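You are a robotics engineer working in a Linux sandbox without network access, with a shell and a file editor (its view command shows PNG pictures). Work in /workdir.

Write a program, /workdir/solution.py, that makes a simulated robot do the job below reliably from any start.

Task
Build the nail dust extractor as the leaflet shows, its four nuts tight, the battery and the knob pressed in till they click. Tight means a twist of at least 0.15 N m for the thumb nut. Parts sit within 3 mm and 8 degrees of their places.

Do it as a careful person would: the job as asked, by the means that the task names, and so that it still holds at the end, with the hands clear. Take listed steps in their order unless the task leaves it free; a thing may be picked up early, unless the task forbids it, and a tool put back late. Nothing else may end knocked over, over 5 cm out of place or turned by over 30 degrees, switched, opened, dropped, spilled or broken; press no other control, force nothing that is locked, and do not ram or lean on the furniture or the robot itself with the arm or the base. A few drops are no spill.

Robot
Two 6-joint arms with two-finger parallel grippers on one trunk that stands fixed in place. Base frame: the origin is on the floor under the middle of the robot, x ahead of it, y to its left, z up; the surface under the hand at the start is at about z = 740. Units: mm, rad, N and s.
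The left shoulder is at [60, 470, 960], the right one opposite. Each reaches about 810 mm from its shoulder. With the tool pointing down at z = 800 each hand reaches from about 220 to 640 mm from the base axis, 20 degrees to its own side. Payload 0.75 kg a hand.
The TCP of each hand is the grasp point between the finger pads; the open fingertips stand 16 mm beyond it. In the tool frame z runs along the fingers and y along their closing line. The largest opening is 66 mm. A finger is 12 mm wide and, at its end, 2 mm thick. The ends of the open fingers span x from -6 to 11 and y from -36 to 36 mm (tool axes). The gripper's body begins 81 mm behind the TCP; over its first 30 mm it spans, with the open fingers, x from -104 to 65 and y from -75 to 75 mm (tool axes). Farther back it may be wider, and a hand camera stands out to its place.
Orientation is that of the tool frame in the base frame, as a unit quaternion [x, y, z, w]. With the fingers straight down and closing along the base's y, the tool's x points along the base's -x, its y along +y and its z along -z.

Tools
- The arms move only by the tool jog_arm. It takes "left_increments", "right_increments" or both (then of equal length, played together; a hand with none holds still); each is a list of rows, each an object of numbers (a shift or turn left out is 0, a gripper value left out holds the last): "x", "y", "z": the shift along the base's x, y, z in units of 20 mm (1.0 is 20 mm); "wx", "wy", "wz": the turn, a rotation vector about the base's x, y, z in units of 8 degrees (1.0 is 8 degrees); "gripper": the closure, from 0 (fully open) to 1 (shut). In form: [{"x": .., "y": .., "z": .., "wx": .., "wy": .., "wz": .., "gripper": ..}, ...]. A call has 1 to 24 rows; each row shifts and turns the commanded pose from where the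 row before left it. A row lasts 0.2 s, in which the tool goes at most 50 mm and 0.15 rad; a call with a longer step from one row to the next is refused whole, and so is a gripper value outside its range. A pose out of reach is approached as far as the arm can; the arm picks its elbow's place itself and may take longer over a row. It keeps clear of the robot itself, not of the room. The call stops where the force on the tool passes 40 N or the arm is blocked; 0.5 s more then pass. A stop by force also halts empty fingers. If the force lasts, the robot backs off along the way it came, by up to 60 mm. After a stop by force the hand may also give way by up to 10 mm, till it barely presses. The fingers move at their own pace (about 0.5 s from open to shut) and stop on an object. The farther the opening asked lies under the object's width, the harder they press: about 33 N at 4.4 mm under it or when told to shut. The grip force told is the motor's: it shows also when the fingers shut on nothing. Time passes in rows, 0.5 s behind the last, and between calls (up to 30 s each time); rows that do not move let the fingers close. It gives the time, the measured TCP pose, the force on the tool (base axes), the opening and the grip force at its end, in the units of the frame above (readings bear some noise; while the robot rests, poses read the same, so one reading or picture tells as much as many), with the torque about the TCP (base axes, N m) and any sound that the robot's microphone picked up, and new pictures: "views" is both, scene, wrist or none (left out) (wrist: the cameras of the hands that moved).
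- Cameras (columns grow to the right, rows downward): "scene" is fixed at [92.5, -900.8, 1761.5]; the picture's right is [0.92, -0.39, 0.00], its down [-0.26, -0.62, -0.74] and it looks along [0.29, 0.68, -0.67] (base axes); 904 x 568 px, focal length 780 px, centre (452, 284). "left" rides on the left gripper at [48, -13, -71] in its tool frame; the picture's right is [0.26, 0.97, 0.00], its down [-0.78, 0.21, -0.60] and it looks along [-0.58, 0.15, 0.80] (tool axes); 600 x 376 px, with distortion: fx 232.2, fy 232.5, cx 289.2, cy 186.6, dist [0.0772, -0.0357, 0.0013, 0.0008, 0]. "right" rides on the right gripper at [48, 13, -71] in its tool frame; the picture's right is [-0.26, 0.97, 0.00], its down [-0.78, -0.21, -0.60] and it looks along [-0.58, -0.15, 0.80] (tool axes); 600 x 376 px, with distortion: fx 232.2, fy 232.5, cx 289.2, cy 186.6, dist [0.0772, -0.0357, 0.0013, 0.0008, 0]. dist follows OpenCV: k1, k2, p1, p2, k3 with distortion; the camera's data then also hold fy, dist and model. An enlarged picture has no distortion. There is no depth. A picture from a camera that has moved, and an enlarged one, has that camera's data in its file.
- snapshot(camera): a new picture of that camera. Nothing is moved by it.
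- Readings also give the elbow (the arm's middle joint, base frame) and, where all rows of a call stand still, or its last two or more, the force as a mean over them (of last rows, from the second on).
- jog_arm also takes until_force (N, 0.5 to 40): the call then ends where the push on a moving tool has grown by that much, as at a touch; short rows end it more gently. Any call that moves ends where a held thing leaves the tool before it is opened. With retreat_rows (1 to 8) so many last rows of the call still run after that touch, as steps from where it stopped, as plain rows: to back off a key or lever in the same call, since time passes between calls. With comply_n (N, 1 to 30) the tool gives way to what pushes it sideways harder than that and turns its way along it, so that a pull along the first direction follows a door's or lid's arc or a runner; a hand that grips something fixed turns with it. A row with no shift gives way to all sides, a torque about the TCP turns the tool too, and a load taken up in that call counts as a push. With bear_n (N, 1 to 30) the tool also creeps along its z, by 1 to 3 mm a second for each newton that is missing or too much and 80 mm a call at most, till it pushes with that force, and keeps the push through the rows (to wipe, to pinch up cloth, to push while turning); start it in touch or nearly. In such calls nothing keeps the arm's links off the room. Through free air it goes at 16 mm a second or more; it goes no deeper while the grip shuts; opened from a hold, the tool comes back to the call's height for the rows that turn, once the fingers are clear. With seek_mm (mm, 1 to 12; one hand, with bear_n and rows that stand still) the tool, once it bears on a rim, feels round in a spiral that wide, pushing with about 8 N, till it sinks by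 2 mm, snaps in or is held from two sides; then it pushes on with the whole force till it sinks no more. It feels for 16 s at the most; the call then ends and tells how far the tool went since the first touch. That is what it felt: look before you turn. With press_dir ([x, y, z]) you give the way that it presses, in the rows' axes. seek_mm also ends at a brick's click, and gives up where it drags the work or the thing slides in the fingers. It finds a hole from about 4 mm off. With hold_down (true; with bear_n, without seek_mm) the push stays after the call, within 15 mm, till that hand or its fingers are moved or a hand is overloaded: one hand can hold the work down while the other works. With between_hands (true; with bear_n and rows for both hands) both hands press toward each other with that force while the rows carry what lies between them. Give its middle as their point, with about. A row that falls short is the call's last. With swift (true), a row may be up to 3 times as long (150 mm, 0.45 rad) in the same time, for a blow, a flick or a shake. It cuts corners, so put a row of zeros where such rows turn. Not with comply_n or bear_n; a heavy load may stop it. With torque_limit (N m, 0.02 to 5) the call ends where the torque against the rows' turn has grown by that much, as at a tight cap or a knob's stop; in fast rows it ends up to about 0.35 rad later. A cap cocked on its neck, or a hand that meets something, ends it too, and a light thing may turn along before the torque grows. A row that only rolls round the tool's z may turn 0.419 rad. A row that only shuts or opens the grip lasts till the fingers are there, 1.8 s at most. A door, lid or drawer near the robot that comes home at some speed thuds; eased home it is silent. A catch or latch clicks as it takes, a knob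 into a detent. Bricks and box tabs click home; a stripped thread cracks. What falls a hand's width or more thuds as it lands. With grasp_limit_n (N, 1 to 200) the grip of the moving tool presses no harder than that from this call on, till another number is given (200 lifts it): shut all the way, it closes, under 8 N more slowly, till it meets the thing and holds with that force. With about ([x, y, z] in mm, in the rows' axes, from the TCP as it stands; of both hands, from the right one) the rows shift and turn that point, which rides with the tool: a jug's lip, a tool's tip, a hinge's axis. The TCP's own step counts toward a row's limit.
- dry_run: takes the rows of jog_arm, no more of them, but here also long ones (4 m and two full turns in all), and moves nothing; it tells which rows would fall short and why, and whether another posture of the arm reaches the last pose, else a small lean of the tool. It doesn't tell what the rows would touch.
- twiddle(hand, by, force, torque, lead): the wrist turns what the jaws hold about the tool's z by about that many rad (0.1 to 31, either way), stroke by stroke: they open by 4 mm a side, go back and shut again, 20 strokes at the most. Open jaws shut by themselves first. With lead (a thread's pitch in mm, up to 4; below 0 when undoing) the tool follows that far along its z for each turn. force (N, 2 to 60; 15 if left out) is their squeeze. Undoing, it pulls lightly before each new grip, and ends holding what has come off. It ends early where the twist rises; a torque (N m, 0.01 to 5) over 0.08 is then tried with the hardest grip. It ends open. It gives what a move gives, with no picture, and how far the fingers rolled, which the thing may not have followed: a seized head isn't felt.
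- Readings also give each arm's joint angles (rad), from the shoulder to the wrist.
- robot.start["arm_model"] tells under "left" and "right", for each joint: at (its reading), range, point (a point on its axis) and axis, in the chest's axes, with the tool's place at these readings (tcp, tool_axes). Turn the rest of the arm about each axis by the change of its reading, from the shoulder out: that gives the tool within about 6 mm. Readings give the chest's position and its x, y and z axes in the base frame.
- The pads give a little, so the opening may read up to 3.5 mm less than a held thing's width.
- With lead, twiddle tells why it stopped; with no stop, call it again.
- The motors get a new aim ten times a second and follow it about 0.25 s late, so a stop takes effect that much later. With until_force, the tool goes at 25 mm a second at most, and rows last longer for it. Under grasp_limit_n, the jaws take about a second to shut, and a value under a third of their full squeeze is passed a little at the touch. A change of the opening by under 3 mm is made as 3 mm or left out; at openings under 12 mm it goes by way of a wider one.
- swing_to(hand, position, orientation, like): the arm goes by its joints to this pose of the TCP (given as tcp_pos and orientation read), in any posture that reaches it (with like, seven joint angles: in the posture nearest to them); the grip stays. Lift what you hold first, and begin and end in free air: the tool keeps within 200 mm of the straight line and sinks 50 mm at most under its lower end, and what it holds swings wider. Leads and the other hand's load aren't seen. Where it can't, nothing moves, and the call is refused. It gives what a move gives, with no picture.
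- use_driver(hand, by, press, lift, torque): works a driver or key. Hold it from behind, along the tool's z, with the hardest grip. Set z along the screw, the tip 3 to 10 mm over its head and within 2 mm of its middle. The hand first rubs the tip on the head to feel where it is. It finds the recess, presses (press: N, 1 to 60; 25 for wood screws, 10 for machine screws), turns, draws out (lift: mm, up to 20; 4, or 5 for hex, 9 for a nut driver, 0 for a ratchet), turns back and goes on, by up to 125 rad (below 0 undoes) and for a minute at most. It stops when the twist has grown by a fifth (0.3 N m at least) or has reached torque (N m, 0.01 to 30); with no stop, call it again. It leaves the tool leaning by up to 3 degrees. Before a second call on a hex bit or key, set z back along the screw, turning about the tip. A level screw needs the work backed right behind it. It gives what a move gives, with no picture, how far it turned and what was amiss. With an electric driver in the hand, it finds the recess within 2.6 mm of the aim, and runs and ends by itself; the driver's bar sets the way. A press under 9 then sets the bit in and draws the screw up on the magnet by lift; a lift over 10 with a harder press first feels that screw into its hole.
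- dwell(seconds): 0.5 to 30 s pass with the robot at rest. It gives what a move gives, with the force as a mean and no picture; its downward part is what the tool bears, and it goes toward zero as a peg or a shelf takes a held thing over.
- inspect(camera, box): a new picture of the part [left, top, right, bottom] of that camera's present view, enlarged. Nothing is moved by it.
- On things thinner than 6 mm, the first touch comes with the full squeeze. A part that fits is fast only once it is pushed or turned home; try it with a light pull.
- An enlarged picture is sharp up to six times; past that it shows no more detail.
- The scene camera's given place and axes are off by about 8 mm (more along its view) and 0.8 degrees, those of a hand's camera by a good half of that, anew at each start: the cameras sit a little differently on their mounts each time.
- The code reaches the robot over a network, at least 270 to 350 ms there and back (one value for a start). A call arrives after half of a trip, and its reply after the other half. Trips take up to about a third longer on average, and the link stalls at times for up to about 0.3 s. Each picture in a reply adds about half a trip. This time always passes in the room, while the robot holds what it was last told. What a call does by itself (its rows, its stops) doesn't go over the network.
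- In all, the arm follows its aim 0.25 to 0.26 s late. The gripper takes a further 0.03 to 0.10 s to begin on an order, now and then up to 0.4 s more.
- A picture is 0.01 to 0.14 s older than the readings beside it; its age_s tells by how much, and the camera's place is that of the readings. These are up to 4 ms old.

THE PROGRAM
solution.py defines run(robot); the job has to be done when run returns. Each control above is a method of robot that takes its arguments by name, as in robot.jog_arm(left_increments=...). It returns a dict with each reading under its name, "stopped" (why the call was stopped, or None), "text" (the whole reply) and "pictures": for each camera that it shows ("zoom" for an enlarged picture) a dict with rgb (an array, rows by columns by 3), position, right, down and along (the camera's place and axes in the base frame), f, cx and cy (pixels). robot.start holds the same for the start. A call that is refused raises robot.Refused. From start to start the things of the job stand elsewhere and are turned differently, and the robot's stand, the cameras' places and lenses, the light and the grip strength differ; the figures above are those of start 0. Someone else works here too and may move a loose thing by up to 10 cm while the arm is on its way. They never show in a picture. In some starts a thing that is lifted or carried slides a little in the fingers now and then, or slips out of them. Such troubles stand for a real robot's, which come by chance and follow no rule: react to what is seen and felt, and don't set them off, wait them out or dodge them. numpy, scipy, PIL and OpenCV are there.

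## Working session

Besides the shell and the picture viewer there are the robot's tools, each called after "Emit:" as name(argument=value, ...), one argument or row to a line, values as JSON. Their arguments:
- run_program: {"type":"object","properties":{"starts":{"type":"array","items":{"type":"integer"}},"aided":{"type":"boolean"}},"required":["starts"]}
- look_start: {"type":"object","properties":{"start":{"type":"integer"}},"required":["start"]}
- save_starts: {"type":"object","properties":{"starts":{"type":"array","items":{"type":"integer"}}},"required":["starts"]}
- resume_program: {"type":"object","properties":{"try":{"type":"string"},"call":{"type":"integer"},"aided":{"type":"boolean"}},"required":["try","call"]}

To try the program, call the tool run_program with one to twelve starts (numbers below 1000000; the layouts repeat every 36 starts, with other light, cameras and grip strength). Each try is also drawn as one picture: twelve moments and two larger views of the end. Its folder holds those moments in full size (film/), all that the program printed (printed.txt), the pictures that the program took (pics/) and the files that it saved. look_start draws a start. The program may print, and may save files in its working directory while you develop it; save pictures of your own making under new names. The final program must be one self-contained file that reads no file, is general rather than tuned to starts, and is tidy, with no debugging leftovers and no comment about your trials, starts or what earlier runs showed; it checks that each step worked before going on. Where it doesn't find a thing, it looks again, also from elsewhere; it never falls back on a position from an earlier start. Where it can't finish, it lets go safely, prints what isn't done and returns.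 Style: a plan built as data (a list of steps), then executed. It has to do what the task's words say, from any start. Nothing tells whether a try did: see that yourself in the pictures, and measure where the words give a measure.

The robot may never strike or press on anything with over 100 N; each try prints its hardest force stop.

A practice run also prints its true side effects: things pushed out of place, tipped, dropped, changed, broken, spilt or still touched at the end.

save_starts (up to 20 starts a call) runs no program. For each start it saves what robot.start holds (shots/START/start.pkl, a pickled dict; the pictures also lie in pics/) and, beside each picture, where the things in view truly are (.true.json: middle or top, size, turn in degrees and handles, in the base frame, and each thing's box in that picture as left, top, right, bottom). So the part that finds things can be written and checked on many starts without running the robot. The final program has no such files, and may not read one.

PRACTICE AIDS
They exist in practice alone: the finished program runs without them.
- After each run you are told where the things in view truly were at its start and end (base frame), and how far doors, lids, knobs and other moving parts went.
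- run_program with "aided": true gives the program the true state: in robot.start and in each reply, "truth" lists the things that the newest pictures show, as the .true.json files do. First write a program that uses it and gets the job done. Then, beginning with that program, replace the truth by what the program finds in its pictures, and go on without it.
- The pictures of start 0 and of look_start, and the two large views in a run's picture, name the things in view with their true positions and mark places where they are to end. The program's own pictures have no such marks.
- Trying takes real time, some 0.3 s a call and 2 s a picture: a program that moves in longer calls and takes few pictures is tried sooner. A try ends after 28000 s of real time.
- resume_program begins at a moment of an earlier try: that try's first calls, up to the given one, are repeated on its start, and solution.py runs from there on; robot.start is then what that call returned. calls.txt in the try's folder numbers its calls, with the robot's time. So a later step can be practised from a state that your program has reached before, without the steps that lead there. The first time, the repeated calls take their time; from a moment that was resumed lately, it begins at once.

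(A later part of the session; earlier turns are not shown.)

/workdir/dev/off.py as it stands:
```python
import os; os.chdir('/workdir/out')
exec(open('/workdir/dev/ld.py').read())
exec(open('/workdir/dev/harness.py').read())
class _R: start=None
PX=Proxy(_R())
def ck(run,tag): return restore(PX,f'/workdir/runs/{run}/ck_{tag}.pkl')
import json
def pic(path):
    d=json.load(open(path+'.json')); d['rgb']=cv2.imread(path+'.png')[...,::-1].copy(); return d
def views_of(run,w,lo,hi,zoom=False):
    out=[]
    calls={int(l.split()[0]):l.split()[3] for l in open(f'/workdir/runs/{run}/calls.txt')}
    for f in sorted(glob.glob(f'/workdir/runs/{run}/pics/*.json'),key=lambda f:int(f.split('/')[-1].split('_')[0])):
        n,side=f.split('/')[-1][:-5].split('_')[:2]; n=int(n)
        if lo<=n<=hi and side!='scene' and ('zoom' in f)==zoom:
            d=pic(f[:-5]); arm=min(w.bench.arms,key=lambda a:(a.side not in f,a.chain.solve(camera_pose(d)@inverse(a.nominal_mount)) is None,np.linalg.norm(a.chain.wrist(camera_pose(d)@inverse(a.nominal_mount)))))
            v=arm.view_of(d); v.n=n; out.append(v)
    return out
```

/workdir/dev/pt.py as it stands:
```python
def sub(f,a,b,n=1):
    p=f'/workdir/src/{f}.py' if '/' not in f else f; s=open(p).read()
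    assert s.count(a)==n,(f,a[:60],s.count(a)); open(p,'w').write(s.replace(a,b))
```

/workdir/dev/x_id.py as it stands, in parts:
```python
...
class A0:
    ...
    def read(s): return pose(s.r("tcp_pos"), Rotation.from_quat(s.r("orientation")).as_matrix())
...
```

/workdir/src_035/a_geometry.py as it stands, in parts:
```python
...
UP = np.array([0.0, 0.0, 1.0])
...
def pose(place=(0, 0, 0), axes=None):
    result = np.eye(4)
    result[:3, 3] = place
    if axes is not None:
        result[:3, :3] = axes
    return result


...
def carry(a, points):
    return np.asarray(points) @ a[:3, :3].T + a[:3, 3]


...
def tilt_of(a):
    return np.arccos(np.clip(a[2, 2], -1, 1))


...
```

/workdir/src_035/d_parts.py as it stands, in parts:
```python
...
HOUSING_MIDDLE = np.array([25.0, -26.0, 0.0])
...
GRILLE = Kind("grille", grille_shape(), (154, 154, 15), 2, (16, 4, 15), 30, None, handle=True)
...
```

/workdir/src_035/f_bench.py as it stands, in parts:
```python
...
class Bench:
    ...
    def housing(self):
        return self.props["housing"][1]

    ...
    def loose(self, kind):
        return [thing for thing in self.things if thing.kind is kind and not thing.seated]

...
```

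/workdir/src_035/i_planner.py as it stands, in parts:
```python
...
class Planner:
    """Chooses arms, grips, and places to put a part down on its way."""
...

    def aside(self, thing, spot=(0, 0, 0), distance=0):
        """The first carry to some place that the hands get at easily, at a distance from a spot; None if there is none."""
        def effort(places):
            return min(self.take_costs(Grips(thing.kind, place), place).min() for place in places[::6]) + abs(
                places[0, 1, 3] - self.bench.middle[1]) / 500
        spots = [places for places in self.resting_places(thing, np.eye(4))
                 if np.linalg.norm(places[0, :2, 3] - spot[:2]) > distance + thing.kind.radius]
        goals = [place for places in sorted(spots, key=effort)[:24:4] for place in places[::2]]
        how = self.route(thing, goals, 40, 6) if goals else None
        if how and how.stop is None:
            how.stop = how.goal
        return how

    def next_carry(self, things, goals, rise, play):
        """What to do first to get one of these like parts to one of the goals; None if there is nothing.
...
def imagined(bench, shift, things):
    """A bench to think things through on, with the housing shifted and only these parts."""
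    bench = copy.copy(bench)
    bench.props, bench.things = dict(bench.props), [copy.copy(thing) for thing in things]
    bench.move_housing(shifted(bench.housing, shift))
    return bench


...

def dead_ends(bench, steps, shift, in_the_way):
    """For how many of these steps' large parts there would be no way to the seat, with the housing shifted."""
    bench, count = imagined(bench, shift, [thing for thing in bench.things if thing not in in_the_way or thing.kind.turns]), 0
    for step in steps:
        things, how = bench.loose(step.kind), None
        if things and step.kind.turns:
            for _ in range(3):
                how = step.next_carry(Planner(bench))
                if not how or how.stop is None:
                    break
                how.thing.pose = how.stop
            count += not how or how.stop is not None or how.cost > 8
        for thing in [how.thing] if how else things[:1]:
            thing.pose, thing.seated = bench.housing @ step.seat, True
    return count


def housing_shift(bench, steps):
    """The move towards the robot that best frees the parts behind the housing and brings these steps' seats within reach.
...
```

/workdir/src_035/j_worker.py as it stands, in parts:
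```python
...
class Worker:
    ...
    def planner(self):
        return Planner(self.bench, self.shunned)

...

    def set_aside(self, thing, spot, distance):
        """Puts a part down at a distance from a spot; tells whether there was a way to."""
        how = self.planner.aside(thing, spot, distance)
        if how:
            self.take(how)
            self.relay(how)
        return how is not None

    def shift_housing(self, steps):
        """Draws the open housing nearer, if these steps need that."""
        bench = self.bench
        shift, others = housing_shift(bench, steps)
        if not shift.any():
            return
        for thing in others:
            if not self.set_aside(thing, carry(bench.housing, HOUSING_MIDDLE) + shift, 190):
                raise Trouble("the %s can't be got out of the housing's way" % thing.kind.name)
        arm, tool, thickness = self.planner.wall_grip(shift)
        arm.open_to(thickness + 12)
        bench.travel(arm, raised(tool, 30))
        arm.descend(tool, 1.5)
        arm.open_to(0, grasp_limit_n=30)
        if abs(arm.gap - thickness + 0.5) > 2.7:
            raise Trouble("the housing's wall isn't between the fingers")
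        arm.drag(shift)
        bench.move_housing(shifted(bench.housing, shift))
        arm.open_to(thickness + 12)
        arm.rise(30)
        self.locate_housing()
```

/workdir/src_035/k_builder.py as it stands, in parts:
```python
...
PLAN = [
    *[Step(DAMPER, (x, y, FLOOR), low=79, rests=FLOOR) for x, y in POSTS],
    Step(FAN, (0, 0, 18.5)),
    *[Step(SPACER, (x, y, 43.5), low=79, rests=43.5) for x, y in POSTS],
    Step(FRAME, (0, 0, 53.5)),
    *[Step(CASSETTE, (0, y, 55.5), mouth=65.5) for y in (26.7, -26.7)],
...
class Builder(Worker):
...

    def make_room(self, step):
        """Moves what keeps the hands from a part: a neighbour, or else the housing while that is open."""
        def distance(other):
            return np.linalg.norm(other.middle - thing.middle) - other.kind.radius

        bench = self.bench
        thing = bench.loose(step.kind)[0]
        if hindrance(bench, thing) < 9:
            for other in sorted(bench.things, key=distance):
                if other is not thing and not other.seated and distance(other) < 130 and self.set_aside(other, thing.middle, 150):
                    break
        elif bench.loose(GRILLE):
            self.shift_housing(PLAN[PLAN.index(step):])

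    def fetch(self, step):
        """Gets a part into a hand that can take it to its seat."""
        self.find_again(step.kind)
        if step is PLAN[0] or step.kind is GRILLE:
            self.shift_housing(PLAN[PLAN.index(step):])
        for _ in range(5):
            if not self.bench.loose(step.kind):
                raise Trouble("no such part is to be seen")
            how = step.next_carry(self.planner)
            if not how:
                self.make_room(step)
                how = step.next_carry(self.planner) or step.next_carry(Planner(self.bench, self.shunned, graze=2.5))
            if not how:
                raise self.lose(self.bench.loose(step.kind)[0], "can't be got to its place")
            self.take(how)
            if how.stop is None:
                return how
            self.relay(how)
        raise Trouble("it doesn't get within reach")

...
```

View /workdir/runs/035_start68/film.png

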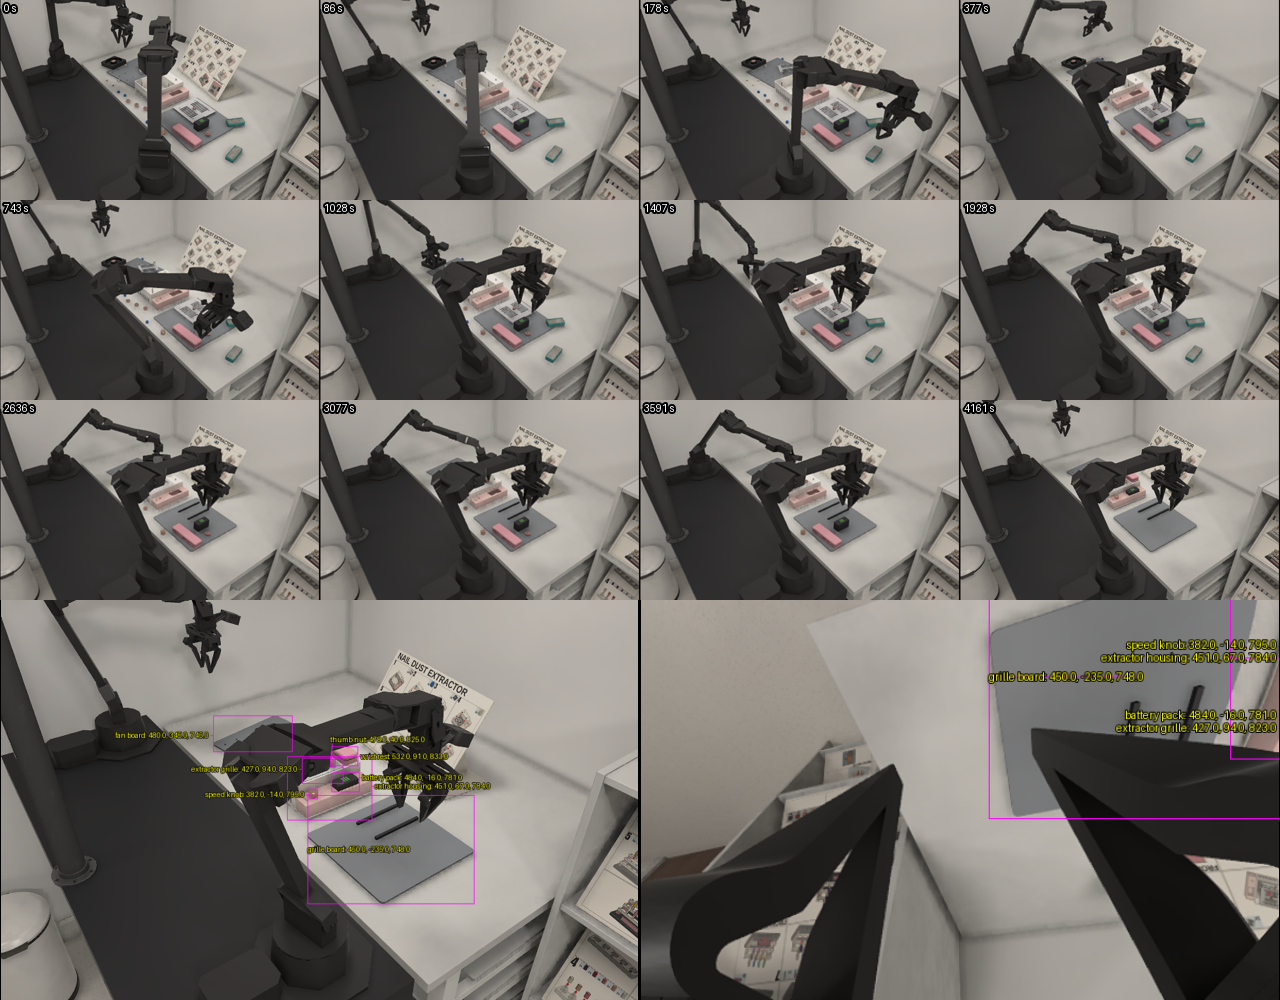

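View /workdir/runs/035_start61/film.png

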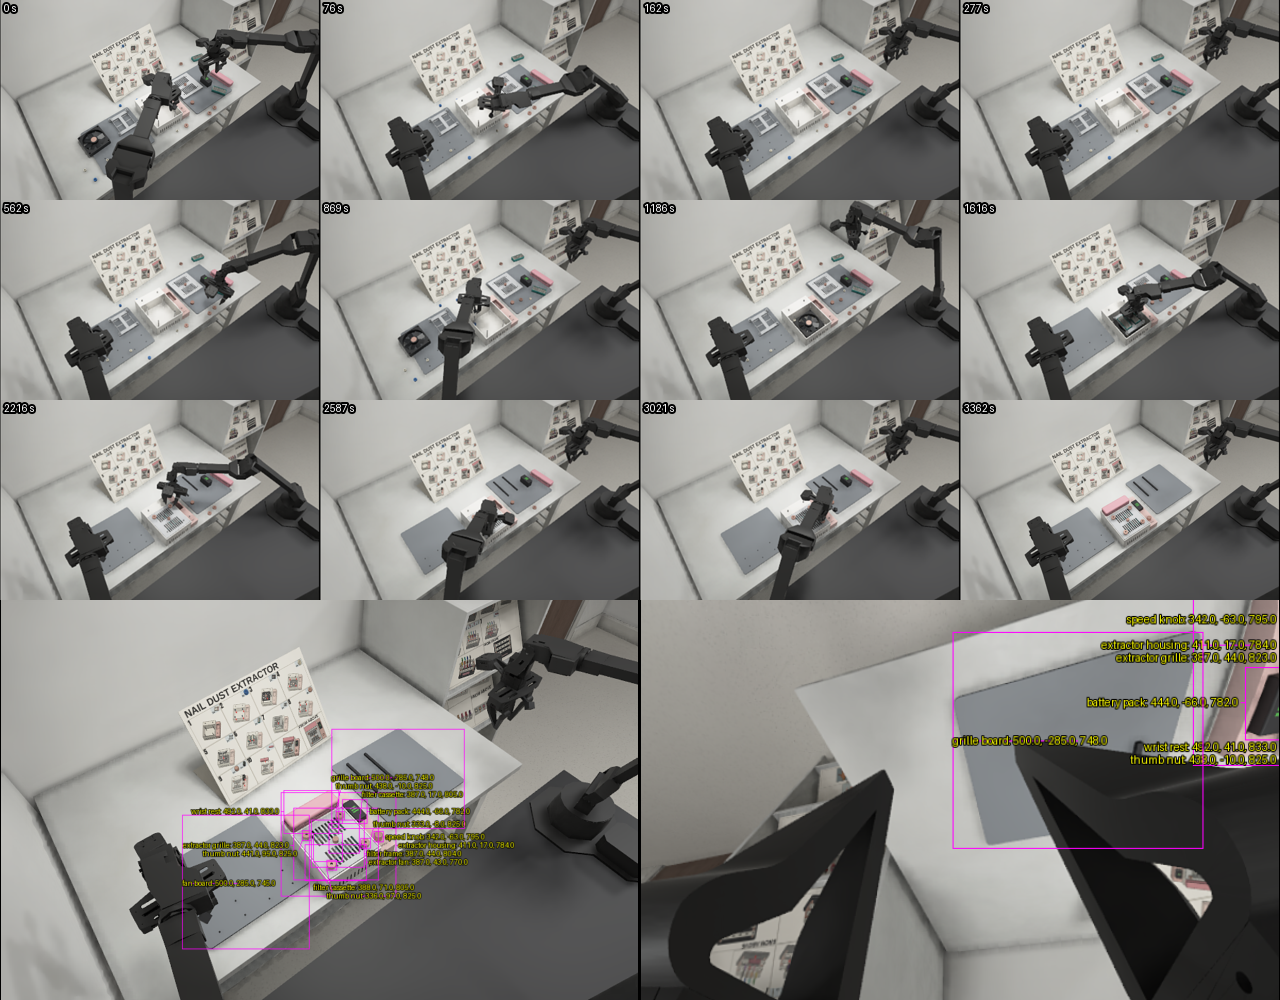

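```bash
cd /workdir && grep -v '  fit\|TEXT\|  dip' runs/035_start68/log.txt | sed -n '/STEP 15/,/STEP 16/p' | grep -v 'sighted\|  turn.*False' | cut -c1-170; ls -t runs/035_start68/pics/*.png | grep -v zoom | head -4; for s in 68 48 49 36 37 41 51 61 55 53 59 70; do echo "== $s: $(grep -c TAKE runs/035_start$s/log.txt) takes, $(grep -c 'insert False' runs/035_start$s/log.txt) insert fails, $(grep END runs/035_start$s/log.txt)"; grep TROUBLE runs/035_start$s/log.txt | grep -v 'TROUBLE the [a-z ]*  call' | cut -c1-120; done
```

```text
STEP 15 the nut at -52, 52 call 1657 real 2473 cpu 181
 TAKE nut [311.6  -9.  739.7] tilt 0 left lean 0->0 cost 0.1  True call 1657
   down 1668 [ 0.1 -0.1  2.6 -0.3  0.2 -0. ] push -1.2
   gap 20.7 12.1
   load q0.74 tilt 0.9
   load q0.78 tilt 0.3
   housing q0.57 167 [-0.2 -0.6  0.  -0.  -0.  -0.1]
   down 1683 [-0.4  0.2  1.9  0.2 -0.2 -0. ] push 0.1
   load q0.80 tilt 0.5
   insert True over -0.4 err [-0.8  0.6 -1.7  0.6 -0.1 -0.2] push 6.7 call 1688
 STROKE left 23 lean 0 D 457
   turn 1801 (18, np.True_) z100.1 tw [10, 5, 14, 10, 16, 12, 20, 32, 36] maxerr [0.8 2.8 0.3] end [ 0.2  2.8 -0.2]
   turn 1808 (4, np.True_) z100.1 tw [0, 34] maxerr [0.7 1.1 1. ] end [-0.7  0.8 -0.9]
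   MOVE_HOUSING q0.67 [-1.4  2.7  0.4 -0.   0.  -0.9]
CK 16 call 1811 t 3424.5
STEP 16 the nut at -52, -52 call 1811 real 2847 cpu 184
runs/035_start68/pics/000_left.png
runs/035_start68/pics/000_right.png
runs/035_start68/pics/000_scene.png
runs/035_start68/pics/006_left.png
== 68: 27 takes, 5 insert fails, END real 3529 cpu 198
 TROUBLE no hand can look at 783, 237 call 239
 TROUBLE no hand can look at 681, -46 call 353
 TROUBLE the spacer isn't where it was call 806
 TROUBLE there is no free way for the right hand call 1168
== 48: 23 takes, 0 insert fails, END real 3341 cpu 175
 TROUBLE it doesn't show on its post call 1547
== 49: 26 takes, 0 insert fails, END real 3062 cpu 163
 TROUBLE the frame isn't where it was call 583
== 36: 31 takes, 2 insert fails, END real 3527 cpu 325
 TROUBLE the damper isn't where it was call 281
 TROUBLE stopped in row 6 (right hand): the held thing left the tool; the commanded pose is now the measured one call 69
 TROUBLE the cassette has left the hand call 696
 TROUBLE stopped in row 20 (right hand): the held thing left the tool; the commanded pose is now the measured one call 8
 TROUBLE the battery has left the hand call 881
 TROUBLE the grille can't be got to its place call 920
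 TROUBLE the way is out of the right arm's reach call 1078
== 37: 22 takes, 0 insert fails, END real 3044 cpu 138
== 41: 23 takes, 2 insert fails, END real 3398 cpu 191
 TROUBLE there is no free way for the left hand call 517
== 51: 23 takes, 0 insert fails, END real 2930 cpu 148
== 61: 24 takes, 1 insert fails, END real 3144 cpu 156
 TROUBLE the spacer isn't where it was call 598
== 55: 25 takes, 3 insert fails, END real 3383 cpu 188
 TROUBLE the spacer isn't where it was call 588
 TROUBLE stopped in row 14 (left hand): the held thing left the tool; the commanded pose is now the measured one call 67
 TROUBLE the frame has left the hand call 677
== 53: 24 takes, 1 insert fails, END real 3247 cpu 143
 TROUBLE the fan isn't where it was call 421
 TROUBLE the spacer doesn't sit right in the hand call 547
 TROUBLE stopped in row 5 (left hand): the held thing left the tool; the commanded pose is now the measured one call 687
 TROUBLE the frame has left the hand call 687
== 59: 24 takes, 1 insert fails, END real 3709 cpu 181
 TROUBLE no hand can look at 438, 150 call 255
 TROUBLE the spacer isn't between the fingers call 652
== 70: 21 takes, 4 insert fails, END real 3126 cpu 131
```

```bash
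cd /workdir && grep -v '  fit\|  dip\|  turn' runs/035_start36/log.txt | sed -n '/STEP 10/,/STEP 13/p' | cut -c1-190
```

```text
STEP 10 the cassette at 0, 27 call 679 real 1139 cpu 224
 TAKE cassette [ 688.8 -280.6  747.1] tilt 7 right lean 19->24 cost 5.8 skew [434.5 -89.8 748. ] call 679
   down 694 [-0.4 -0.2  5.3  0.3  0.2 -0. ] push -1.6
   STOP 696 jog_arm stopped in row 6 (right hand): the held thing left the tool; the commanded pose is now the measured one
   TEXT 696 ['stopped in row 6 (right hand): the held thing left the tool; the commanded pose is now the measured one']
 TROUBLE stopped in row 6 (right hand): the held thing left the tool; the commanded pose is now the measured one call 696
 RECOVER call 696
 TROUBLE the cassette has left the hand call 696
   anchor 699 right [ -5.3  -2.3 -17.6]
   anchored False [ 1.4  0.4 -2.9]
   anchor 701 left [ 1.6 -2.9  4.1]
   anchored False [-1.2  0.5 -1.4]
 EX 708 [ 692.3 -280.7  749.9] ['cassette'] ('cassette', array([ 694.9, -275.6,  747.3]), 'tilt 7')
 TAKE cassette [ 499.9 -243.   749.2] tilt 0 right lean 0->0 cost 3.4  [434.5 -89.8 748. ] call 708
   down 721 [-0.6 -0.7  3.6 -0.2  0.3 -0. ] push -3.0
   gap 35.2 13.1
   down 730 [ 0.3 -0.2 -0.2 -0.5  0.  -0.1] push 0.1
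 TROUBLE the cassette  call 739
 EX 743 [434.8 -89.3 753.6] ['cassette'] ('cassette', array([434.6, -90.1, 750. ]), 'tilt 0')
 TAKE cassette [434.6 -90.1 750. ] tilt 0 left lean 25->25 cost 1.8  True call 743
   down 756 [0.4 0.6 3.  0.1 0.2 0.4] push -0.9
   gap 35.2 13.5
   load q0.85 tilt 0.5
   load q0.87 tilt 0.7
   housing q0.71 158 [-0.6  0.4 -0.2 -0.  -0.   0.1]
   down 770 [ 0.  -0.5  1.3 -0.2  0.2  0.2] push 0.2
   load q0.83 tilt 0.8
   insert True over 1.6 err [-1.1  0.4 -4.4 -0.1  0.6  0. ] push 7.4 call 776
   sighted q0.83 126 [ 0.5 -0.9  1.4  0.3  0.3 -0. ] call 780
CK 11 call 780 t 1559.9
STEP 11 the cassette at 0, -27 call 780 real 1254 cpu 232
 TAKE cassette [ 694.9 -275.6  747.3] tilt 7 right lean 19->24 cost 5.9 skew [434.5 -89.8 748. ] call 780
   down 791 [ 0.4 -0.3  2.2 -0.2  0.2  0.1] push -1.6
   gap 38.1 13.1
   down 801 [ 0.5 -1.1  1.  -0.2  0.3 -0.1] push -1.8
 TROUBLE the cassette  call 809
 EX 813 [435.  -88.3 754.2] ['cassette'] ('cassette', array([433.7, -88.6, 749.7]), 'tilt 0')
 TAKE cassette [433.7 -88.6 749.7] tilt 0 left lean 25->25 cost 1.7  True call 813
   down 825 [ 0.9 -0.1  1.3  0.1  0.2 -0. ] push -0.2
   gap 35.2 13.6
   load q0.86 tilt 0.8
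   load q0.83 tilt 0.6
   housing q0.73 203 [-0.1  0.6  0.   0.1 -0.1  0. ]
   down 838 [-0.1 -0.3  0.4  0.2 -0.1 -0. ] push -0.6
   load q0.79 tilt 6.0
   insert False over 5.2 err [-0.4  0.9 -3.7  0.2  0.3  0.1] push 7.0 call 844
   load q0.78 tilt 0.9
   housing q0.72 196 [ 0.1  0.7 -0.1  0.1 -0.1  0.1]
   down 854 [-0.4  0.1 -0.3  0.6 -0.1 -0.1] push 1.3
   load q0.79 tilt 0.6
   insert True over 0.6 err [-0.8  0.7 -4.3  0.7  0.3 -0.3] push 6.9 call 861
   sighted q0.79 141 [-0.5 -0.5  1.   0.2  0.3 -0.1] call 865
CK 12 call 865 t 1714.3
STEP 12 the grille at 0, 0 call 865 real 1364 cpu 239
 TAKE battery [ 516.6 -178.7  749.8] tilt 0 right lean 0->0 cost 2.9  [434.5 -64.8 748. ] call 867
   down 878 [-0.1  0.6  0.6 -0.1 -0.1 -0. ] push -0.2
   gap 33.4 28.2
   STOP 881 jog_arm stopped in row 20 (right hand): the held thing left the tool; the commanded pose is now the measured one
   TEXT 881 ['stopped in row 20 (right hand): the held thing left the tool; the commanded pose is now the measured one']
 TROUBLE stopped in row 20 (right hand): the held thing left the tool; the commanded pose is now the measured one call 881
 RECOVER call 881
 TROUBLE the battery has left the hand call 881
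   anchor 885 right [ -2.8  -1.4 -15.8]
   anchored False [ 1.3  1.1 -4. ]
 TAKE nut [446.5 -13.5 749.1] tilt 0 left lean 10->10 cost 0.7  [484.5 310.2 740. ] call 890
   down 900 [ 0.8  0.1  5.   0.  -0.9 -0.1] push -1.1
   gap 21.1 13.2
   down 909 [-0.5 -0.6  0.3  0.2 -0.6 -0.1] push -0.3
 TROUBLE the nut  call 916
 EX 920 [484.6 311.2 747.6] ['nut'] ('nut', array([485.2, 310.3, 741.5]), 'tilt 0')
 TROUBLE the grille can't be got to its place call 920
 RECOVER call 920
 EX 929 [567.6 -59.8 761.9] ['grille'] ('grille', array([567.7, -60.3, 758.3]), 'tilt 0')
 TAKE nut [321.4  52.4 741.3] tilt 0 left lean 0->0 cost 0.0  [534.5 360.2 748. ] call 929
   down 939 [ 0.   0.6  2.3  0.2 -0.4 -0.1] push -1.1
   gap 21.1 13.3
   down 948 [ 0.9  0.4  0.5  0.6 -0.8 -0. ] push 1.3
 TROUBLE the nut  call 955
 EX 959 [533.5 360.1 753. ] ['nut'] ('nut', array([534.1, 359.3, 750.7]), 'tilt 0')
 TAKE nut [371.1  60.4 741.1] tilt 0 left lean 0->0 cost 0.1  [584.5 385.2 748. ] call 959
   down 969 [ 0.2 -0.1 -1.   0.5 -0.6  0. ] push 0.2
   gap 20.9 14.0
   down 978 [-1.4  0.4 -1.9  0.7 -0.4 -0.1] push 0.1
 TROUBLE the nut  call 987
 EX 991 [586.2 385.  754.9] ['nut'] ('nut', array([585.2, 384.8, 750.5]), 'tilt 0')
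 TAKE nut [338.1 109.4 740.6] tilt 0 left lean 0->0 cost 0.0  [484.5 385.2 748. ] call 991
   down 1001 [ 0.7  0.3 -0.1  0.3 -0.9  0.1] push 1.2
   gap 20.9 14.3
   down 1010 [-0.3  0.4  0.8  0.9 -0.8  0.1] push -1.3
 TROUBLE the nut  call 1018
 EX 1022 [484.3 385.  754.8] ['nut'] ('nut', array([484.6, 384.5, 749.9]), 'tilt 0')
 POKE left lean 0
   anchor 1025 left [-1.7 -4.8  3.6]
   anchored False [ 1.  -2.1  4.2]
   down 1032 [-0.8  0.3  1.   0.   0.4  0.3] push 0.2
 PULL [-70.   0.   0.] gap 3.7 call 1033
   MOVE_HOUSING q0.20 [-70.   0.   0.   0.   0.   0.]
   MOVE_HOUSING q0.72 [-2.2  1.5 -0.6  0.  -0.   1.7]
 TAKE grille [567.7 -60.3 758.3] tilt 0 right lean 45->45 cost 7.4  True call 1045
   down 1056 [-0.1  0.3  0.   0.4 -0.1  0.1] push 1.3
   gap 15.2 28.6
   load q0.77 tilt 0.6
   load q0.78 tilt 0.5
   housing q0.00 0 [ 0. -0.  0.  0.  0.  0.]
   down 1069 [-0.1  0.3  1.1 -0.   0.6 -0.1] push -1.3
 TROUBLE the way is out of the right arm's reach call 1078
 RECOVER call 1078
   down 1086 [-1.4 -0.3 -1.1 -0.7  0.4 -0.1] push -0.3
 TROUBLE the grille  call 1096
   NOT SIGHTED q0.23 754 [-1.6  1.3  3.1 -0.8 -0.2 -0. ] call 1102
 REVIEW [564.7 -66.1 780. ] call 1102
   MOVE_HOUSING q0.70 [-0.6  0.1 -0.5  0.  -0.   0.2]
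 EX 1108 [571.2 -58.4 759.8] ['grille'] ('grille', array([570. , -59.9, 756.7]), 'tilt 0')
 TAKE grille [570.  -59.9 756.7] tilt 0 right lean 45->45 cost 8.9  True call 1108
   down 1120 [-0.1 -0.5 -0.6 -0.3  0.3 -0.2] push 1.0
   gap 15.2 28.5
   load q0.77 tilt 0.5
   load q0.79 tilt 0.5
   housing q0.00 0 [-0. -0.  0.  0.  0.  0.]
   down 1133 [-0.5 -0.  -0.1 -0.3  0.8  0.1] push -2.1
   load q0.89 tilt 0.1
   insert True over 0.6 err [ -2.1  -1.8 -13.3  -1.2   1.2   0.2] push 6.2 call 1144
   sighted q0.93 516 [ 0.1  0.1  0.2  0.1 -0.  -0.1] call 1148
CK 13 call 1148 t 2277.9
STEP 13 the nut at 52, 52 call 1148 real 1784 cpu 303
```

```bash
cd /workdir && for f in runs/03[345]_start*/log.txt; do d=$(echo $f | cut -d/ -f2); grep ' TAKE' $f | awk -v d=$d '{for(i=1;i<=NF;i++) if($i=="cost" && $(i+1)>=5) {print d, $0}}' | cut -c1-150; done
```

```text
033_start12  TAKE nut [ 681.6 -112.5  740.4] tilt 0 right lean 45->45 cost 5.6  [359.3 -39.6 740. ] call 1477
033_start12  TAKE wrist rest [ 443.7 -493.4  738. ] tilt 0 right lean 0->0 cost 6.1  [ 384.3 -189.6  748. ] call 1850
033_start16  TAKE wrist rest [ 388.8 -295.8  748.8] tilt 0 right lean 40->40 cost 6.2  True call 1670
033_start16  TAKE wrist rest [ 391.5 -296.5  747.7] tilt 0 right lean 45->45 cost 6.6  True call 1735
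033_start19  TAKE wrist rest [ 409.4 -377.6  747.5] tilt 6 right lean 6->0 cost 5.0  [ 386.5 -150.8  748. ] call 1725
033_start19  TAKE wrist rest [ 371.3 -154.7  771.1] tilt 90 right lean 45->45 cost 9.2  [ 386.5 -140.8  824. ] call 1779
033_start19  TAKE wrist rest [388.1 -63.8 812.8] tilt 149 left lean 19->40 cost 7.8  [401.5 199.2 816. ] call 1823
033_start19  TAKE wrist rest [417.9 205.2 815.6] tilt 90 left lean 0->0 cost 6.4  [599.5 331.7 824. ] call 1858
033_start19  TAKE wrist rest [417.9 205.2 815.6] tilt 90 left lean 0->0 cost 6.4  [599.5 331.7 824. ] call 1866
033_start19  TAKE wrist rest [417.9 205.2 815.6] tilt 90 left lean 0->0 cost 6.4  [599.5 331.7 824. ] call 1872
033_start19  TAKE wrist rest [417.9 205.2 815.6] tilt 90 left lean 0->0 cost 6.4  [599.5 331.7 824. ] call 1878
033_start19  TAKE wrist rest [417.9 205.2 815.6] tilt 90 left lean 0->0 cost 6.4  [599.5 331.7 824. ] call 1884
033_start21  TAKE grille [593.6 -79.7 756.7] tilt 0 right lean 45->45 cost 6.1  True call 916
033_start22  TAKE cassette [ 679.7 -186.2  737.3] tilt 0 right lean 33->33 cost 8.1 skew [ 341.1 -127.4  748. ] call 722
033_start22  TAKE cassette [ 679.6 -186.8  737.6] tilt 0 right lean 33->33 cost 9.0 skew [ 341.1 -127.4  748. ] call 742
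033_start22  TAKE cassette [ 683.9 -177.7  737.7] tilt 0 right lean 31->31 cost 7.2 skew [316.1  72.6 740. ] call 758
033_start23  TAKE wrist rest [ 371.5 -372.4  747.5] tilt 0 right lean 0->0 cost 5.2  [ 394.5 -164.7  748. ] call 2082
034_start19  TAKE battery [ 496.9 -285.5  747.8] tilt 2 right lean 2->0 cost 5.3 skew [ 561.7 -275.8  748. ] call 1875
034_start19  TAKE wrist rest [ 409.6 -377.8  747.6] tilt 6 right lean 6->0 cost 5.6  [ 386.7 -175.8  748. ] call 1972
034_start24  TAKE nut [381.7 -34.  750.6] tilt 90 right lean 15->15 cost 6.5  [ 400.4 -129.   759. ] call 1321
034_start28  TAKE grille [550.4 -71.5 756.8] tilt 0 left lean 50->50 cost 6.9  [607.4 476.1 748. ] call 858
034_start30  TAKE cassette [ 653.6 -445.3  738.8] tilt 0 right lean 12->12 cost 5.6 skew [369.   73.4 740. ] call 667
034_start32  TAKE damper [594.5 475.2 747.1] tilt 94 left lean 5->1 cost 6.5  [404.7 328.9 755.5] call 341
034_start35  TAKE damper [592.6 361.7 745.7] tilt 90 left lean 0->0 cost 6.3  [396.2 200.4 755.5] call 352
034_start7  TAKE damper [581.5 187.4 747.6] tilt 90 left lean 15->15 cost 7.4  [333.6 294.2 755.5] call 396
035_start36  TAKE cassette [ 688.8 -280.6  747.1] tilt 7 right lean 19->24 cost 5.8 skew [434.5 -89.8 748. ] call 679
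035_start36  TAKE cassette [ 694.9 -275.6  747.3] tilt 7 right lean 19->24 cost 5.9 skew [434.5 -89.8 748. ] call 780
035_start36  TAKE grille [567.7 -60.3 758.3] tilt 0 right lean 45->45 cost 7.4  True call 1045
035_start36  TAKE grille [570.  -59.9 756.7] tilt 0 right lean 45->45 cost 8.9  True call 1108
035_start41  TAKE cassette [ 736.8 -320.1  740.7] tilt 0 right lean 35->35 cost 6.1  [ 433.1 -129.2  748. ] call 706
035_start41  TAKE wrist rest [ 372.3 -310.2  747.2] tilt 0 right lean 0->0 cost 5.7  [ 383.1 -179.2  748. ] call 1712
035_start48  TAKE nut [ 681.5 -113.8  740.2] tilt 0 right lean 45->45 cost 5.1  True call 1446
035_start48  TAKE wrist rest [ 442.6 -494.1  738. ] tilt 0 right lean 0->0 cost 6.7  [ 408.9 -190.9  748. ] call 1775
035_start48  TAKE wrist rest [ 410.1 -191.4  747.4] tilt 0 left lean 40->40 cost 5.1  True call 1807
035_start49  TAKE battery [ 417.1 -165.5  765.5] tilt 90 right lean 40->50 cost 9.7  [ 410.7 -121.1  782. ] call 1558
035_start55  TAKE wrist rest [ 409.4 -379.1  747.2] tilt 6 right lean 6->0 cost 5.9  [ 386.6 -177.6  748. ] call 1831
035_start59  TAKE wrist rest [ 371.7 -372.1  747.9] tilt 0 right lean 0->0 cost 5.0  [ 394.9 -164.5  748. ] call 2030
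035_start68  TAKE spacer [328.7 322.3 744. ] tilt 96 left lean 10->48 cost 5.5  [483.7 226.6 748. ] call 802
```

```bash
cd /workdir && cat > dev/t3.py <<'E'
exec(open('/workdir/dev/off.py').read())
import time
def lean_of(T): return np.degrees(np.arccos(-T[2,2].clip(-1,1)))
def show(tag,how,t): print('  ',tag,how and (how.arm.side,round(how.cost,1),'lean %.0f->%.0f'%(lean_of(how.thing.pose@how.grip),lean_of(how.goal@how.grip)),how.stop is None or (how.stop[:3,3].round(),round(tilt_of(how.stop),2))),'%.1fs'%(time.time()-t))
for run,i in (('035_start36',12),('034_start28',12),('033_start21',12),('035_start48',19),('035_start41',19),('035_start55',19),('035_start59',19),('033_start16',19),('035_start49',18),('035_start41',10),('033_start22',10)):
    w=ck(run,'%02d'%i); b=w.bench; step=PLAN[i]
    print(run,step,'housing',b.housing[:3,3],[(t.kind.name,t.pose[:2,3].round()) for t in b.things if not t.seated])
    t=time.time(); show('now',step.next_carry(Planner(b)),t)
    b2=imagined(b,0*UP,[x for x in b.things if x.seated or x.kind is step.kind])
    t=time.time(); show('free',step.next_carry(Planner(b2)),t)
E
python dev/t3.py
```

```text
035_start36 the grille at 0, 0 housing [483.9 185.6 740.7] [('wrist rest', array([ 361., -102.])), ('battery', array([ 517., -179.])), ('grille', array([568., -60.])), ('nut', array([447., -13.])), ('knob', array([ 526., -327.])), ('nut', array([321.,  52.])), ('nut', array([371.,  60.])), ('nut', array([338., 109.]))]
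   now None 0.9s
   free ('right', np.float64(2.8), 'lean 20->20', (array([410., -40., 748.]), np.float64(0.0))) 0.7s
034_start28 the grille at 0, 0 housing [473.7 188.  739.7] [('wrist rest', array([ 393., -190.])), ('battery', array([ 493., -188.])), ('grille', array([550., -71.])), ('knob', array([ 318., -196.])), ('nut', array([331., -88.])), ('nut', array([334.,  76.])), ('nut', array([359., 142.])), ('nut', array([365., 209.]))]
   now ('left', np.float64(6.9), 'lean 50->50', (array([607., 476., 748.]), np.float64(0.0))) 0.9s
   free ('left', np.float64(6.9), 'lean 50->50', (array([607., 476., 748.]), np.float64(0.0))) 0.8s
033_start21 the grille at 0, 0 housing [494.  187.1 739.6] [('wrist rest', array([ 386., -234.])), ('battery', array([ 521., -187.])), ('grille', array([593., -79.])), ('knob', array([ 545., -273.])), ('nut', array([467., -43.])), ('nut', array([416., -76.])), ('nut', array([376.,  64.])), ('nut', array([319., -16.]))]
   now None 0.8s
   free None 0.7s
035_start48 the wrist rest at 105, 0 housing [482.9  60.5 739.5] [('wrist rest', array([ 443., -494.]))]
   now ('right', np.float64(6.1), 'lean 0->0', (array([ 384., -191.,  748.]), np.float64(0.0))) 1.2s
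   free ('right', np.float64(6.1), 'lean 0->0', (array([ 384., -191.,  748.]), np.float64(0.0))) 1.1s
035_start41 the wrist rest at 105, 0 housing [484.1  69.6 740.1] [('wrist rest', array([ 372., -310.]))]
   now ('right', np.float64(5.7), 'lean 0->0', (array([ 383., -179.,  748.]), np.float64(0.0))) 1.1s
   free ('right', np.float64(5.7), 'lean 0->0', (array([ 383., -179.,  748.]), np.float64(0.0))) 1.1s
035_start55 the wrist rest at 105, 0 housing [485.3  76.6 739.2] [('wrist rest', array([ 409., -379.]))]
   now ('right', np.float64(5.9), 'lean 6->0', (array([ 387., -178.,  748.]), np.float64(0.0))) 1.0s
   free ('right', np.float64(5.9), 'lean 6->0', (array([ 387., -178.,  748.]), np.float64(0.0))) 1.1s
035_start59 the wrist rest at 105, 0 housing [465.9  63.7 739.7] [('wrist rest', array([ 372., -372.]))]
   now ('right', np.float64(5.0), 'lean 0->0', (array([ 395., -164.,  748.]), np.float64(0.0))) 1.1s
   free ('right', np.float64(5.0), 'lean 0->0', (array([ 395., -164.,  748.]), np.float64(0.0))) 1.1s
033_start16 the wrist rest at 105, 0 housing [399.9  63.6 739.1] [('wrist rest', array([ 389., -296.]))]
   now ('right', np.float64(6.2), 'lean 40->40', True) 1.3s
   free ('right', np.float64(6.2), 'lean 40->40', True) 1.3s
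035_start49 the battery at 60, -108 housing [436.7 226.5 740.2] [('wrist rest', array([ 311., -138.])), ('battery', array([ 417., -165.]))]
   now ('right', np.float64(9.7), 'lean 40->50', (array([ 411., -121.,  782.]), np.float64(1.57))) 3.5s
   free ('right', np.float64(9.7), 'lean 40->50', (array([ 411., -121.,  782.]), np.float64(1.57))) 3.4s
035_start41 the cassette at 0, 27 housing [482.6  71.8 740.1] [('wrist rest', array([ 372., -310.])), ('cassette', array([ 737., -320.])), ('cassette', array([ 525., -363.])), ('battery', array([ 499., -285.])), ('grille', array([ 556., -168.])), ('nut', array([ 632., -290.])), ('nut', array([ 379., -103.])), ('nut', array([364., -60.])), ('nut', array([ 315., -153.])), ('knob', array([ 319., -196.]))]
   now ('right', np.float64(6.1), 'lean 35->35', (array([ 433., -129.,  748.]), np.float64(0.0))) 5.7s
   free ('right', np.float64(4.8), 'lean 30->30', (array([ 383., -104.,  748.]), np.float64(0.0))) 6.0s
033_start22 the cassette at 0, 27 housing [439.5 121.9 738.4] [('wrist rest', array([ 343., -239.])), ('cassette', array([ 680., -186.])), ('cassette', array([ 477., -313.])), ('battery', array([ 446., -236.])), ('grille', array([ 503., -119.])), ('nut', array([386., -94.])), ('nut', array([335., -80.])), ('nut', array([279., 273.])), ('knob', array([ 397., -415.])), ('nut', array([300.,  13.]))]
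   now ('right', np.float64(3.9), 'lean 15->15', (array([316.,  73., 740.]), np.float64(0.0))) 6.5s
   free ('right', np.float64(6.2), 'lean 33->33', (array([341., -77., 748.]), np.float64(0.0))) 1.7s
```

```bash
cd /workdir && for p in "48 show.on.its.post" "68 no.free.way" "41 no.free.way" "53 sit.right" "59 between.the"; do set -- $p; echo == $1; grep -v '  fit\|TEXT\|  dip' runs/035_start$1/log.txt | grep -B11 -A9 "TROUBLE.*$2" | cut -c1-150 | head -40; done
```

```text
== 48
   turn 1504 (20, False) z106.4 tw [2] maxerr [1.1 0.2 3.3] end [ 1.1  0.2 -3.3]
   turn 1509 (20, False) z106.1 tw [2] maxerr [0.1 1.2 1.4] end [-0.1 -1.2  1.4]
   sighted q0.73 144 [-0.2 -0.  -0.2  0.3  0.1  0. ] call 1510
   turn 1515 (20, False) z105.5 tw [1] maxerr [0.4 0.7 1.9] end [ 0.4 -0.7  1.9]
   turn 1520 (20, False) z105.2 tw [5] maxerr [0.2 0.2 1.7] end [ 0.2 -0.2  1.7]
   turn 1526 (20, False) z104.9 tw [1] maxerr [0.5 0.4 1. ] end [ 0.5 -0.4  1. ]
   sighted q0.73 144 [ 0.  -0.3  0.4  0.1  0.1  0. ] call 1527
   turn 1532 (20, False) z104.9 tw [2] maxerr [0.7 0.6 0.9] end [ 0.7 -0.6  0.9]
   turn 1539 (20, False) z104.5 tw [3] maxerr [1.2 0.9 1.4] end [ 1.2 -0.9  1.4]
   turn 1546 (20, False) z104.2 tw [3] maxerr [2.  3.4 4.1] end [ 2.  -3.4  4.1]
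   NOT SIGHTED q0.72 144 [-1.8  2.5  0.  -0.1 -0.1  0. ] call 1547
 TROUBLE it doesn't show on its post call 1547
 RECOVER call 1547
   MOVE_HOUSING q0.84 [-1.5  1.7  0.3 -0.  -0.  -0.7]
   sighted q0.69 144 [-0.2  0.8  0.7 -0.2 -0.2 -0. ] call 1552
 STROKE left 23 lean 15 D 590
   sighted q0.71 144 [ 0.3  0.4 -0.1  0.1 -0.  -0. ] call 1555
   turn 1562 (22, False) z103.8 tw [0] maxerr [0.5 1.5 3. ] end [-0.5 -1.5  3. ]
   turn 1570 (22, False) z103.4 tw [4] maxerr [0.  0.9 4.3] end [-0.  -0.9  4.3]
   turn 1576 (22, False) z103.1 tw [-1] maxerr [0.9 1.6 4.6] end [ 0.9 -1.6  4.6]
   sighted q0.70 144 [-0.4  0.9 -0.   0.2 -0.1  0. ] call 1577
== 68
CK 11 call 1132 t 2088.5
STEP 11 the cassette at 0, -27 call 1132 real 1360 cpu 158
 TAKE cassette [ 438.9 -493.1  742.1] tilt 2 right lean 25->25 cost 2.6  True call 1132
   down 1142 [ 0.3 -0.7  0.6 -0.6  0.   0.2] push -0.8
   gap 35.2 15.8
   load q0.89 tilt 2.5
   load q0.89 tilt 0.1
   housing q0.84 201 [-0.2 -0.1 -0.3 -0.1 -0.   0. ]
   down 1160 [ 0.3  1.   3.3 -0.1  0.3  0.1] push -2.1
   load q0.89 tilt 8.1
   insert False over 6.2 err [-1.   0.2 -5.4 -0.2  0.3  0. ] push 7.1 call 1167
 TROUBLE there is no free way for the right hand call 1168
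 RECOVER call 1168
   down 1176 [-0.4 -0.1 -0.9 -0.6  0.4 -0. ] push -0.6
 TROUBLE the cassette  call 1185
   anchor 1188 right [2.7 4.  2.5]
   anchored False [2.3 1.7 4.8]
   NOT SIGHTED q0.01 114 [-0.5  0.  -0.4 -0.  -0.2  0.1] call 1190
 EX 1194 [ 437.3 -494.   749. ] ['cassette'] ('cassette', array([ 437.9, -492.6,  742.2]), 'tilt 3')
 TAKE cassette [ 437.9 -492.6  742.2] tilt 3 right lean 3->0 cost 3.1  [ 333.7 -123.4  748. ] call 1194
   down 1204 [-0.3  0.3 -0.5  0.1  0.2 -0.2] push 1.1
== 41
CK 06 call 485 t 1021.8
STEP 6 the spacer at 52, -52 call 485 real 862 cpu 123
 TAKE spacer [393.9 433.2 750.5] tilt 0 left lean 25->25 cost 1.5  True call 485
   down 496 [-0.4  0.6  0.8  0.2  0.6 -0.1] push -2.1
   gap 11.0 13.4
   load q0.74 tilt 1.0
   load q0.74 tilt 0.2
   housing q0.74 213 [-0.7 -0.6 -0.1  0.1 -0.   0. ]
   down 509 [-0.1  0.   0.4 -0.1  1.   0.1] push -1.7
   load q0.58 tilt 10.4
   insert False over -3.9 err [ 0.5 -0.2  0.1 -0.3  0.5 -0.1] push -0.6 call 516
 TROUBLE there is no free way for the left hand call 517
 RECOVER call 517
   down 525 [-0.2 -0.2  0.2 -0.2  0.4  0.2] push 0.9
 TROUBLE the spacer  call 533
   MOVE_HOUSING q0.77 [-0.8 -0.3 -0.2  0.  -0.  -0. ]
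   NOT SIGHTED q0.26 37 [-1.2  0.6 -4.3  0.1 -0.1 -0. ] call 537
 EX 541 [394.8 433.9 754.9] ['spacer'] ('spacer', array([394.3, 433. , 749.8]), 'tilt 0')
 TAKE spacer [322.5 289.9 741.6] tilt 0 left lean 25->25 cost 1.6  True call 541
   down 550 [-0.2  0.2 -0.6  0.   0.3  0.2] push 1.7
   gap 11.2 13.8
== 53
   insert True over -2.5 err [-0.2 -0.4  0.4 -0.2  0.5  0.1] push -0.1 call 511
   sighted q0.78 38 [-0.  -0.1  0.2  0.2 -0.1 -0. ] call 515
CK 06 call 515 t 1028.8
STEP 6 the spacer at 52, -52 call 515 real 824 cpu 101
 TAKE spacer [531.7 473.4 739.7] tilt 0 left lean 15->15 cost 1.0  True call 515
   down 524 [ 0.6  0.4 -0.3 -0.   0.3  0.1] push 0.8
   gap 11.2 12.8
   load q0.73 tilt 0.7
   load q0.70 tilt 0.3
   housing q0.62 225 [-0.3 -0.2 -0.1  0.   0.   0.1]
   down 537 [ 0.5 -0.3  0.8 -0.1  0.3 -0. ] push -4.0
 TROUBLE the spacer doesn't sit right in the hand call 547
 RECOVER call 547
   down 555 [0.9 0.7 0.7 0.2 0.3 0. ] push 0.3
 TROUBLE the spacer  call 563
   NOT SIGHTED q0.20 37 [-0.4  1.4 -4.1 -0.  -0.1 -0. ] call 567
 EX 571 [530.9 472.9 747.9] ['spacer'] ('spacer', array([525.6, 476.6, 739.4]), 'tilt 2')
 TAKE spacer [525.6 476.6 739.4] tilt 2 left lean 16->15 cost 1.0  True call 571
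   down 582 [ 0.8 -0.3  2.4 -0.3  0.8  0.1] push 0.7
   gap 10.9 13.9
   load q0.65 tilt 2.2
== 59
   load q0.69 tilt 1.5
   load q0.72 tilt 0.7
   housing q0.69 141 [ 0.3 -0.4 -0.1 -0.   0.  -0. ]
   down 625 [-0.4  0.4  3.9  0.4  0.5  0. ] push -0.9
   load q0.70 tilt 1.2
   insert True over -3.0 err [-1.   0.4 -1.1  0.4  0.4 -0.1] push 2.5 call 632
   sighted q0.90 59 [ 0.2  0.2  0.5 -0.  -0.   0. ] call 636
CK 06 call 636 t 1335.4
STEP 6 the spacer at 52, -52 call 636 real 941 cpu 120
 TAKE spacer [315.1 360.6 740.1] tilt 0 left lean 25->25 cost 1.6  True call 636
   down 651 [ 2.  -0.1  1.5  0.1 -0.5 -0. ] push -0.3
 TROUBLE the spacer isn't between the fingers call 652
 RECOVER call 652
 EX 657 [315.4 360.7 747.4] ['spacer'] None
 SEARCH 657 ['spacer'] 150
   anchor 660 left [ 1.  -3.2 -5.3]
   anchored False [-0.6 -2.1 -1.6]
 EX 670 [338.8 403.7 752. ] ['spacer'] ('spacer', array([339. , 405.5, 740.4]), 'tilt 0')
 TAKE spacer [339.  405.5 740.4] tilt 0 left lean 25->25 cost 1.5  True call 670
   down 680 [-0.3  0.3  0.5 -0.1 -0.1  0.4] push 2.0
   gap 10.9 13.9
```

```bash
cd /workdir && python - <<'E'
exec(open('/workdir/dev/pt.py').read())
sub('i_planner','''    def aside(self, thing, spot=(0, 0, 0), distance=0):
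        """The first carry to some place that the hands get at easily, at a distance from a spot; None if there is none."""
''','''    def aside(self, thing, shun=(), distance=0):
        """The first carry to some place that the hands get at easily, at a distance from some spots; None if there is none."""
''')
sub('i_planner','''                 if np.linalg.norm(places[0, :2, 3] - spot[:2]) > distance + thing.kind.radius]
''','''                 if all(np.linalg.norm(places[0, :2, 3] - spot[:2]) > distance + thing.kind.radius for spot in shun)]
''')
sub('i_planner','''def dead_ends(''','''def blockers(bench, step):
    """The loose parts without which a step's part would have a way, and the spots that they must keep clear of."""
    def carry_without(others):
        return step.next_carry(Planner(imagined(bench, 0 * UP, [thing for thing in bench.things if thing not in others])))

    def distance(thing):
        return min(np.linalg.norm(thing.middle - spot) for spot in spots) - thing.kind.radius

    others = [thing for thing in bench.things if not thing.seated and thing is not bench.loose(step.kind)[0]]
    free = carry_without(others)
    if not free:
        return [], []
    spots = [free.thing.middle] + [] if free.stop is None else [free.thing.middle, free.stop[:3, 3]]
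    others = sorted((thing for thing in others if distance(thing) < 150), key=distance, reverse=True)
    for thing in list(others):
        how = carry_without([other for other in others if other is not thing])
        if how and how.cost < free.cost + 1.5:
            others.remove(thing)
    return others[::-1], spots


def dead_ends(''')
sub('i_planner','''    spots = [free.thing.middle] + [] if free.stop is None else [free.thing.middle, free.stop[:3, 3]]
''','''    spots = [free.thing.middle] + ([] if free.stop is None else [free.stop[:3, 3]])
''')
sub('j_worker','''    def set_aside(self, thing, spot, distance):
        """Puts a part down at a distance from a spot; tells whether there was a way to."""
        how = self.planner.aside(thing, spot, distance)
''','''    def set_aside(self, thing, spots, distance):
        """Puts a part down at a distance from some spots; tells whether there was a way to."""
        how = self.planner.aside(thing, spots, distance)
''')
sub('j_worker',"self.set_aside(thing, carry(bench.housing, HOUSING_MIDDLE) + shift, 190)","self.set_aside(thing, [carry(bench.housing, HOUSING_MIDDLE) + shift], 190)")
s=open('/workdir/src/k_builder.py').read()
a=s.index('    def make_room'); b=s.index('    def fetch')
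s=s[:a]+'''    def make_room(self, step):
        """Moves what keeps a part from its seat: other parts, or else the housing while that is open."""
        others, spots = blockers(self.bench, step)
        moved = [self.set_aside(other, spots, 150) for other in others]
        if not any(moved) and self.bench.loose(GRILLE):
            self.shift_housing(PLAN[PLAN.index(step):])

'''+s[b:]
open('/workdir/src/k_builder.py','w').write(s)
E
cat > dev/t3.py <<'E'
exec(open('/workdir/dev/off.py').read())
import time
def lean_of(T): return np.degrees(np.arccos(-T[2,2].clip(-1,1)))
def show(tag,how,t): print('  ',tag,how and (how.arm.side,round(how.cost,1),'lean %.0f->%.0f'%(lean_of(how.thing.pose@how.grip),lean_of(how.goal@how.grip)),how.stop is None or (how.stop[:3,3].round(),round(tilt_of(how.stop),2))),'%.1fs'%(time.time()-t))
for run,i in (('035_start36',12),):
    w=ck(run,'%02d'%i); b=w.bench; step=PLAN[i]
    t=time.time(); print(housing_shift(b,PLAN[i:]),time.time()-t)
    for k in range(3):
        t=time.time(); how=step.next_carry(Planner(b)); show('now',how,t)
        if how: break
        t=time.time(); others,spots=blockers(b,step); print([(o.kind.name,o.middle) for o in others],spots,time.time()-t)
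        for o in others:
            t=time.time(); how=Planner(b).aside(o,spots,150); show('aside '+o.kind.name,how,t)
            if how: o.pose=how.stop
E
python dev/t3.py
```

```text
(array([0., 0., 0.]), []) 16.43464946746826
   now None 0.8s
[('wrist rest', array([ 358.4, -102.2,  761.4])), ('nut', array([446.5, -13.5, 756.1]))] [array([567.6, -59.8, 765.5]), array([409.5, -39.8, 748. ])] 4.675017595291138
   aside wrist rest ('left', np.float64(1.1), 'lean 20->20', (array([610., 385., 748.]), np.float64(0.0))) 0.4s
   aside nut ('left', np.float64(0.6), 'lean 10->10', (array([460., 310., 740.]), np.float64(0.0))) 0.5s
   now ('right', np.float64(2.8), 'lean 20->20', (array([410., -40., 748.]), np.float64(0.0))) 0.8s
```

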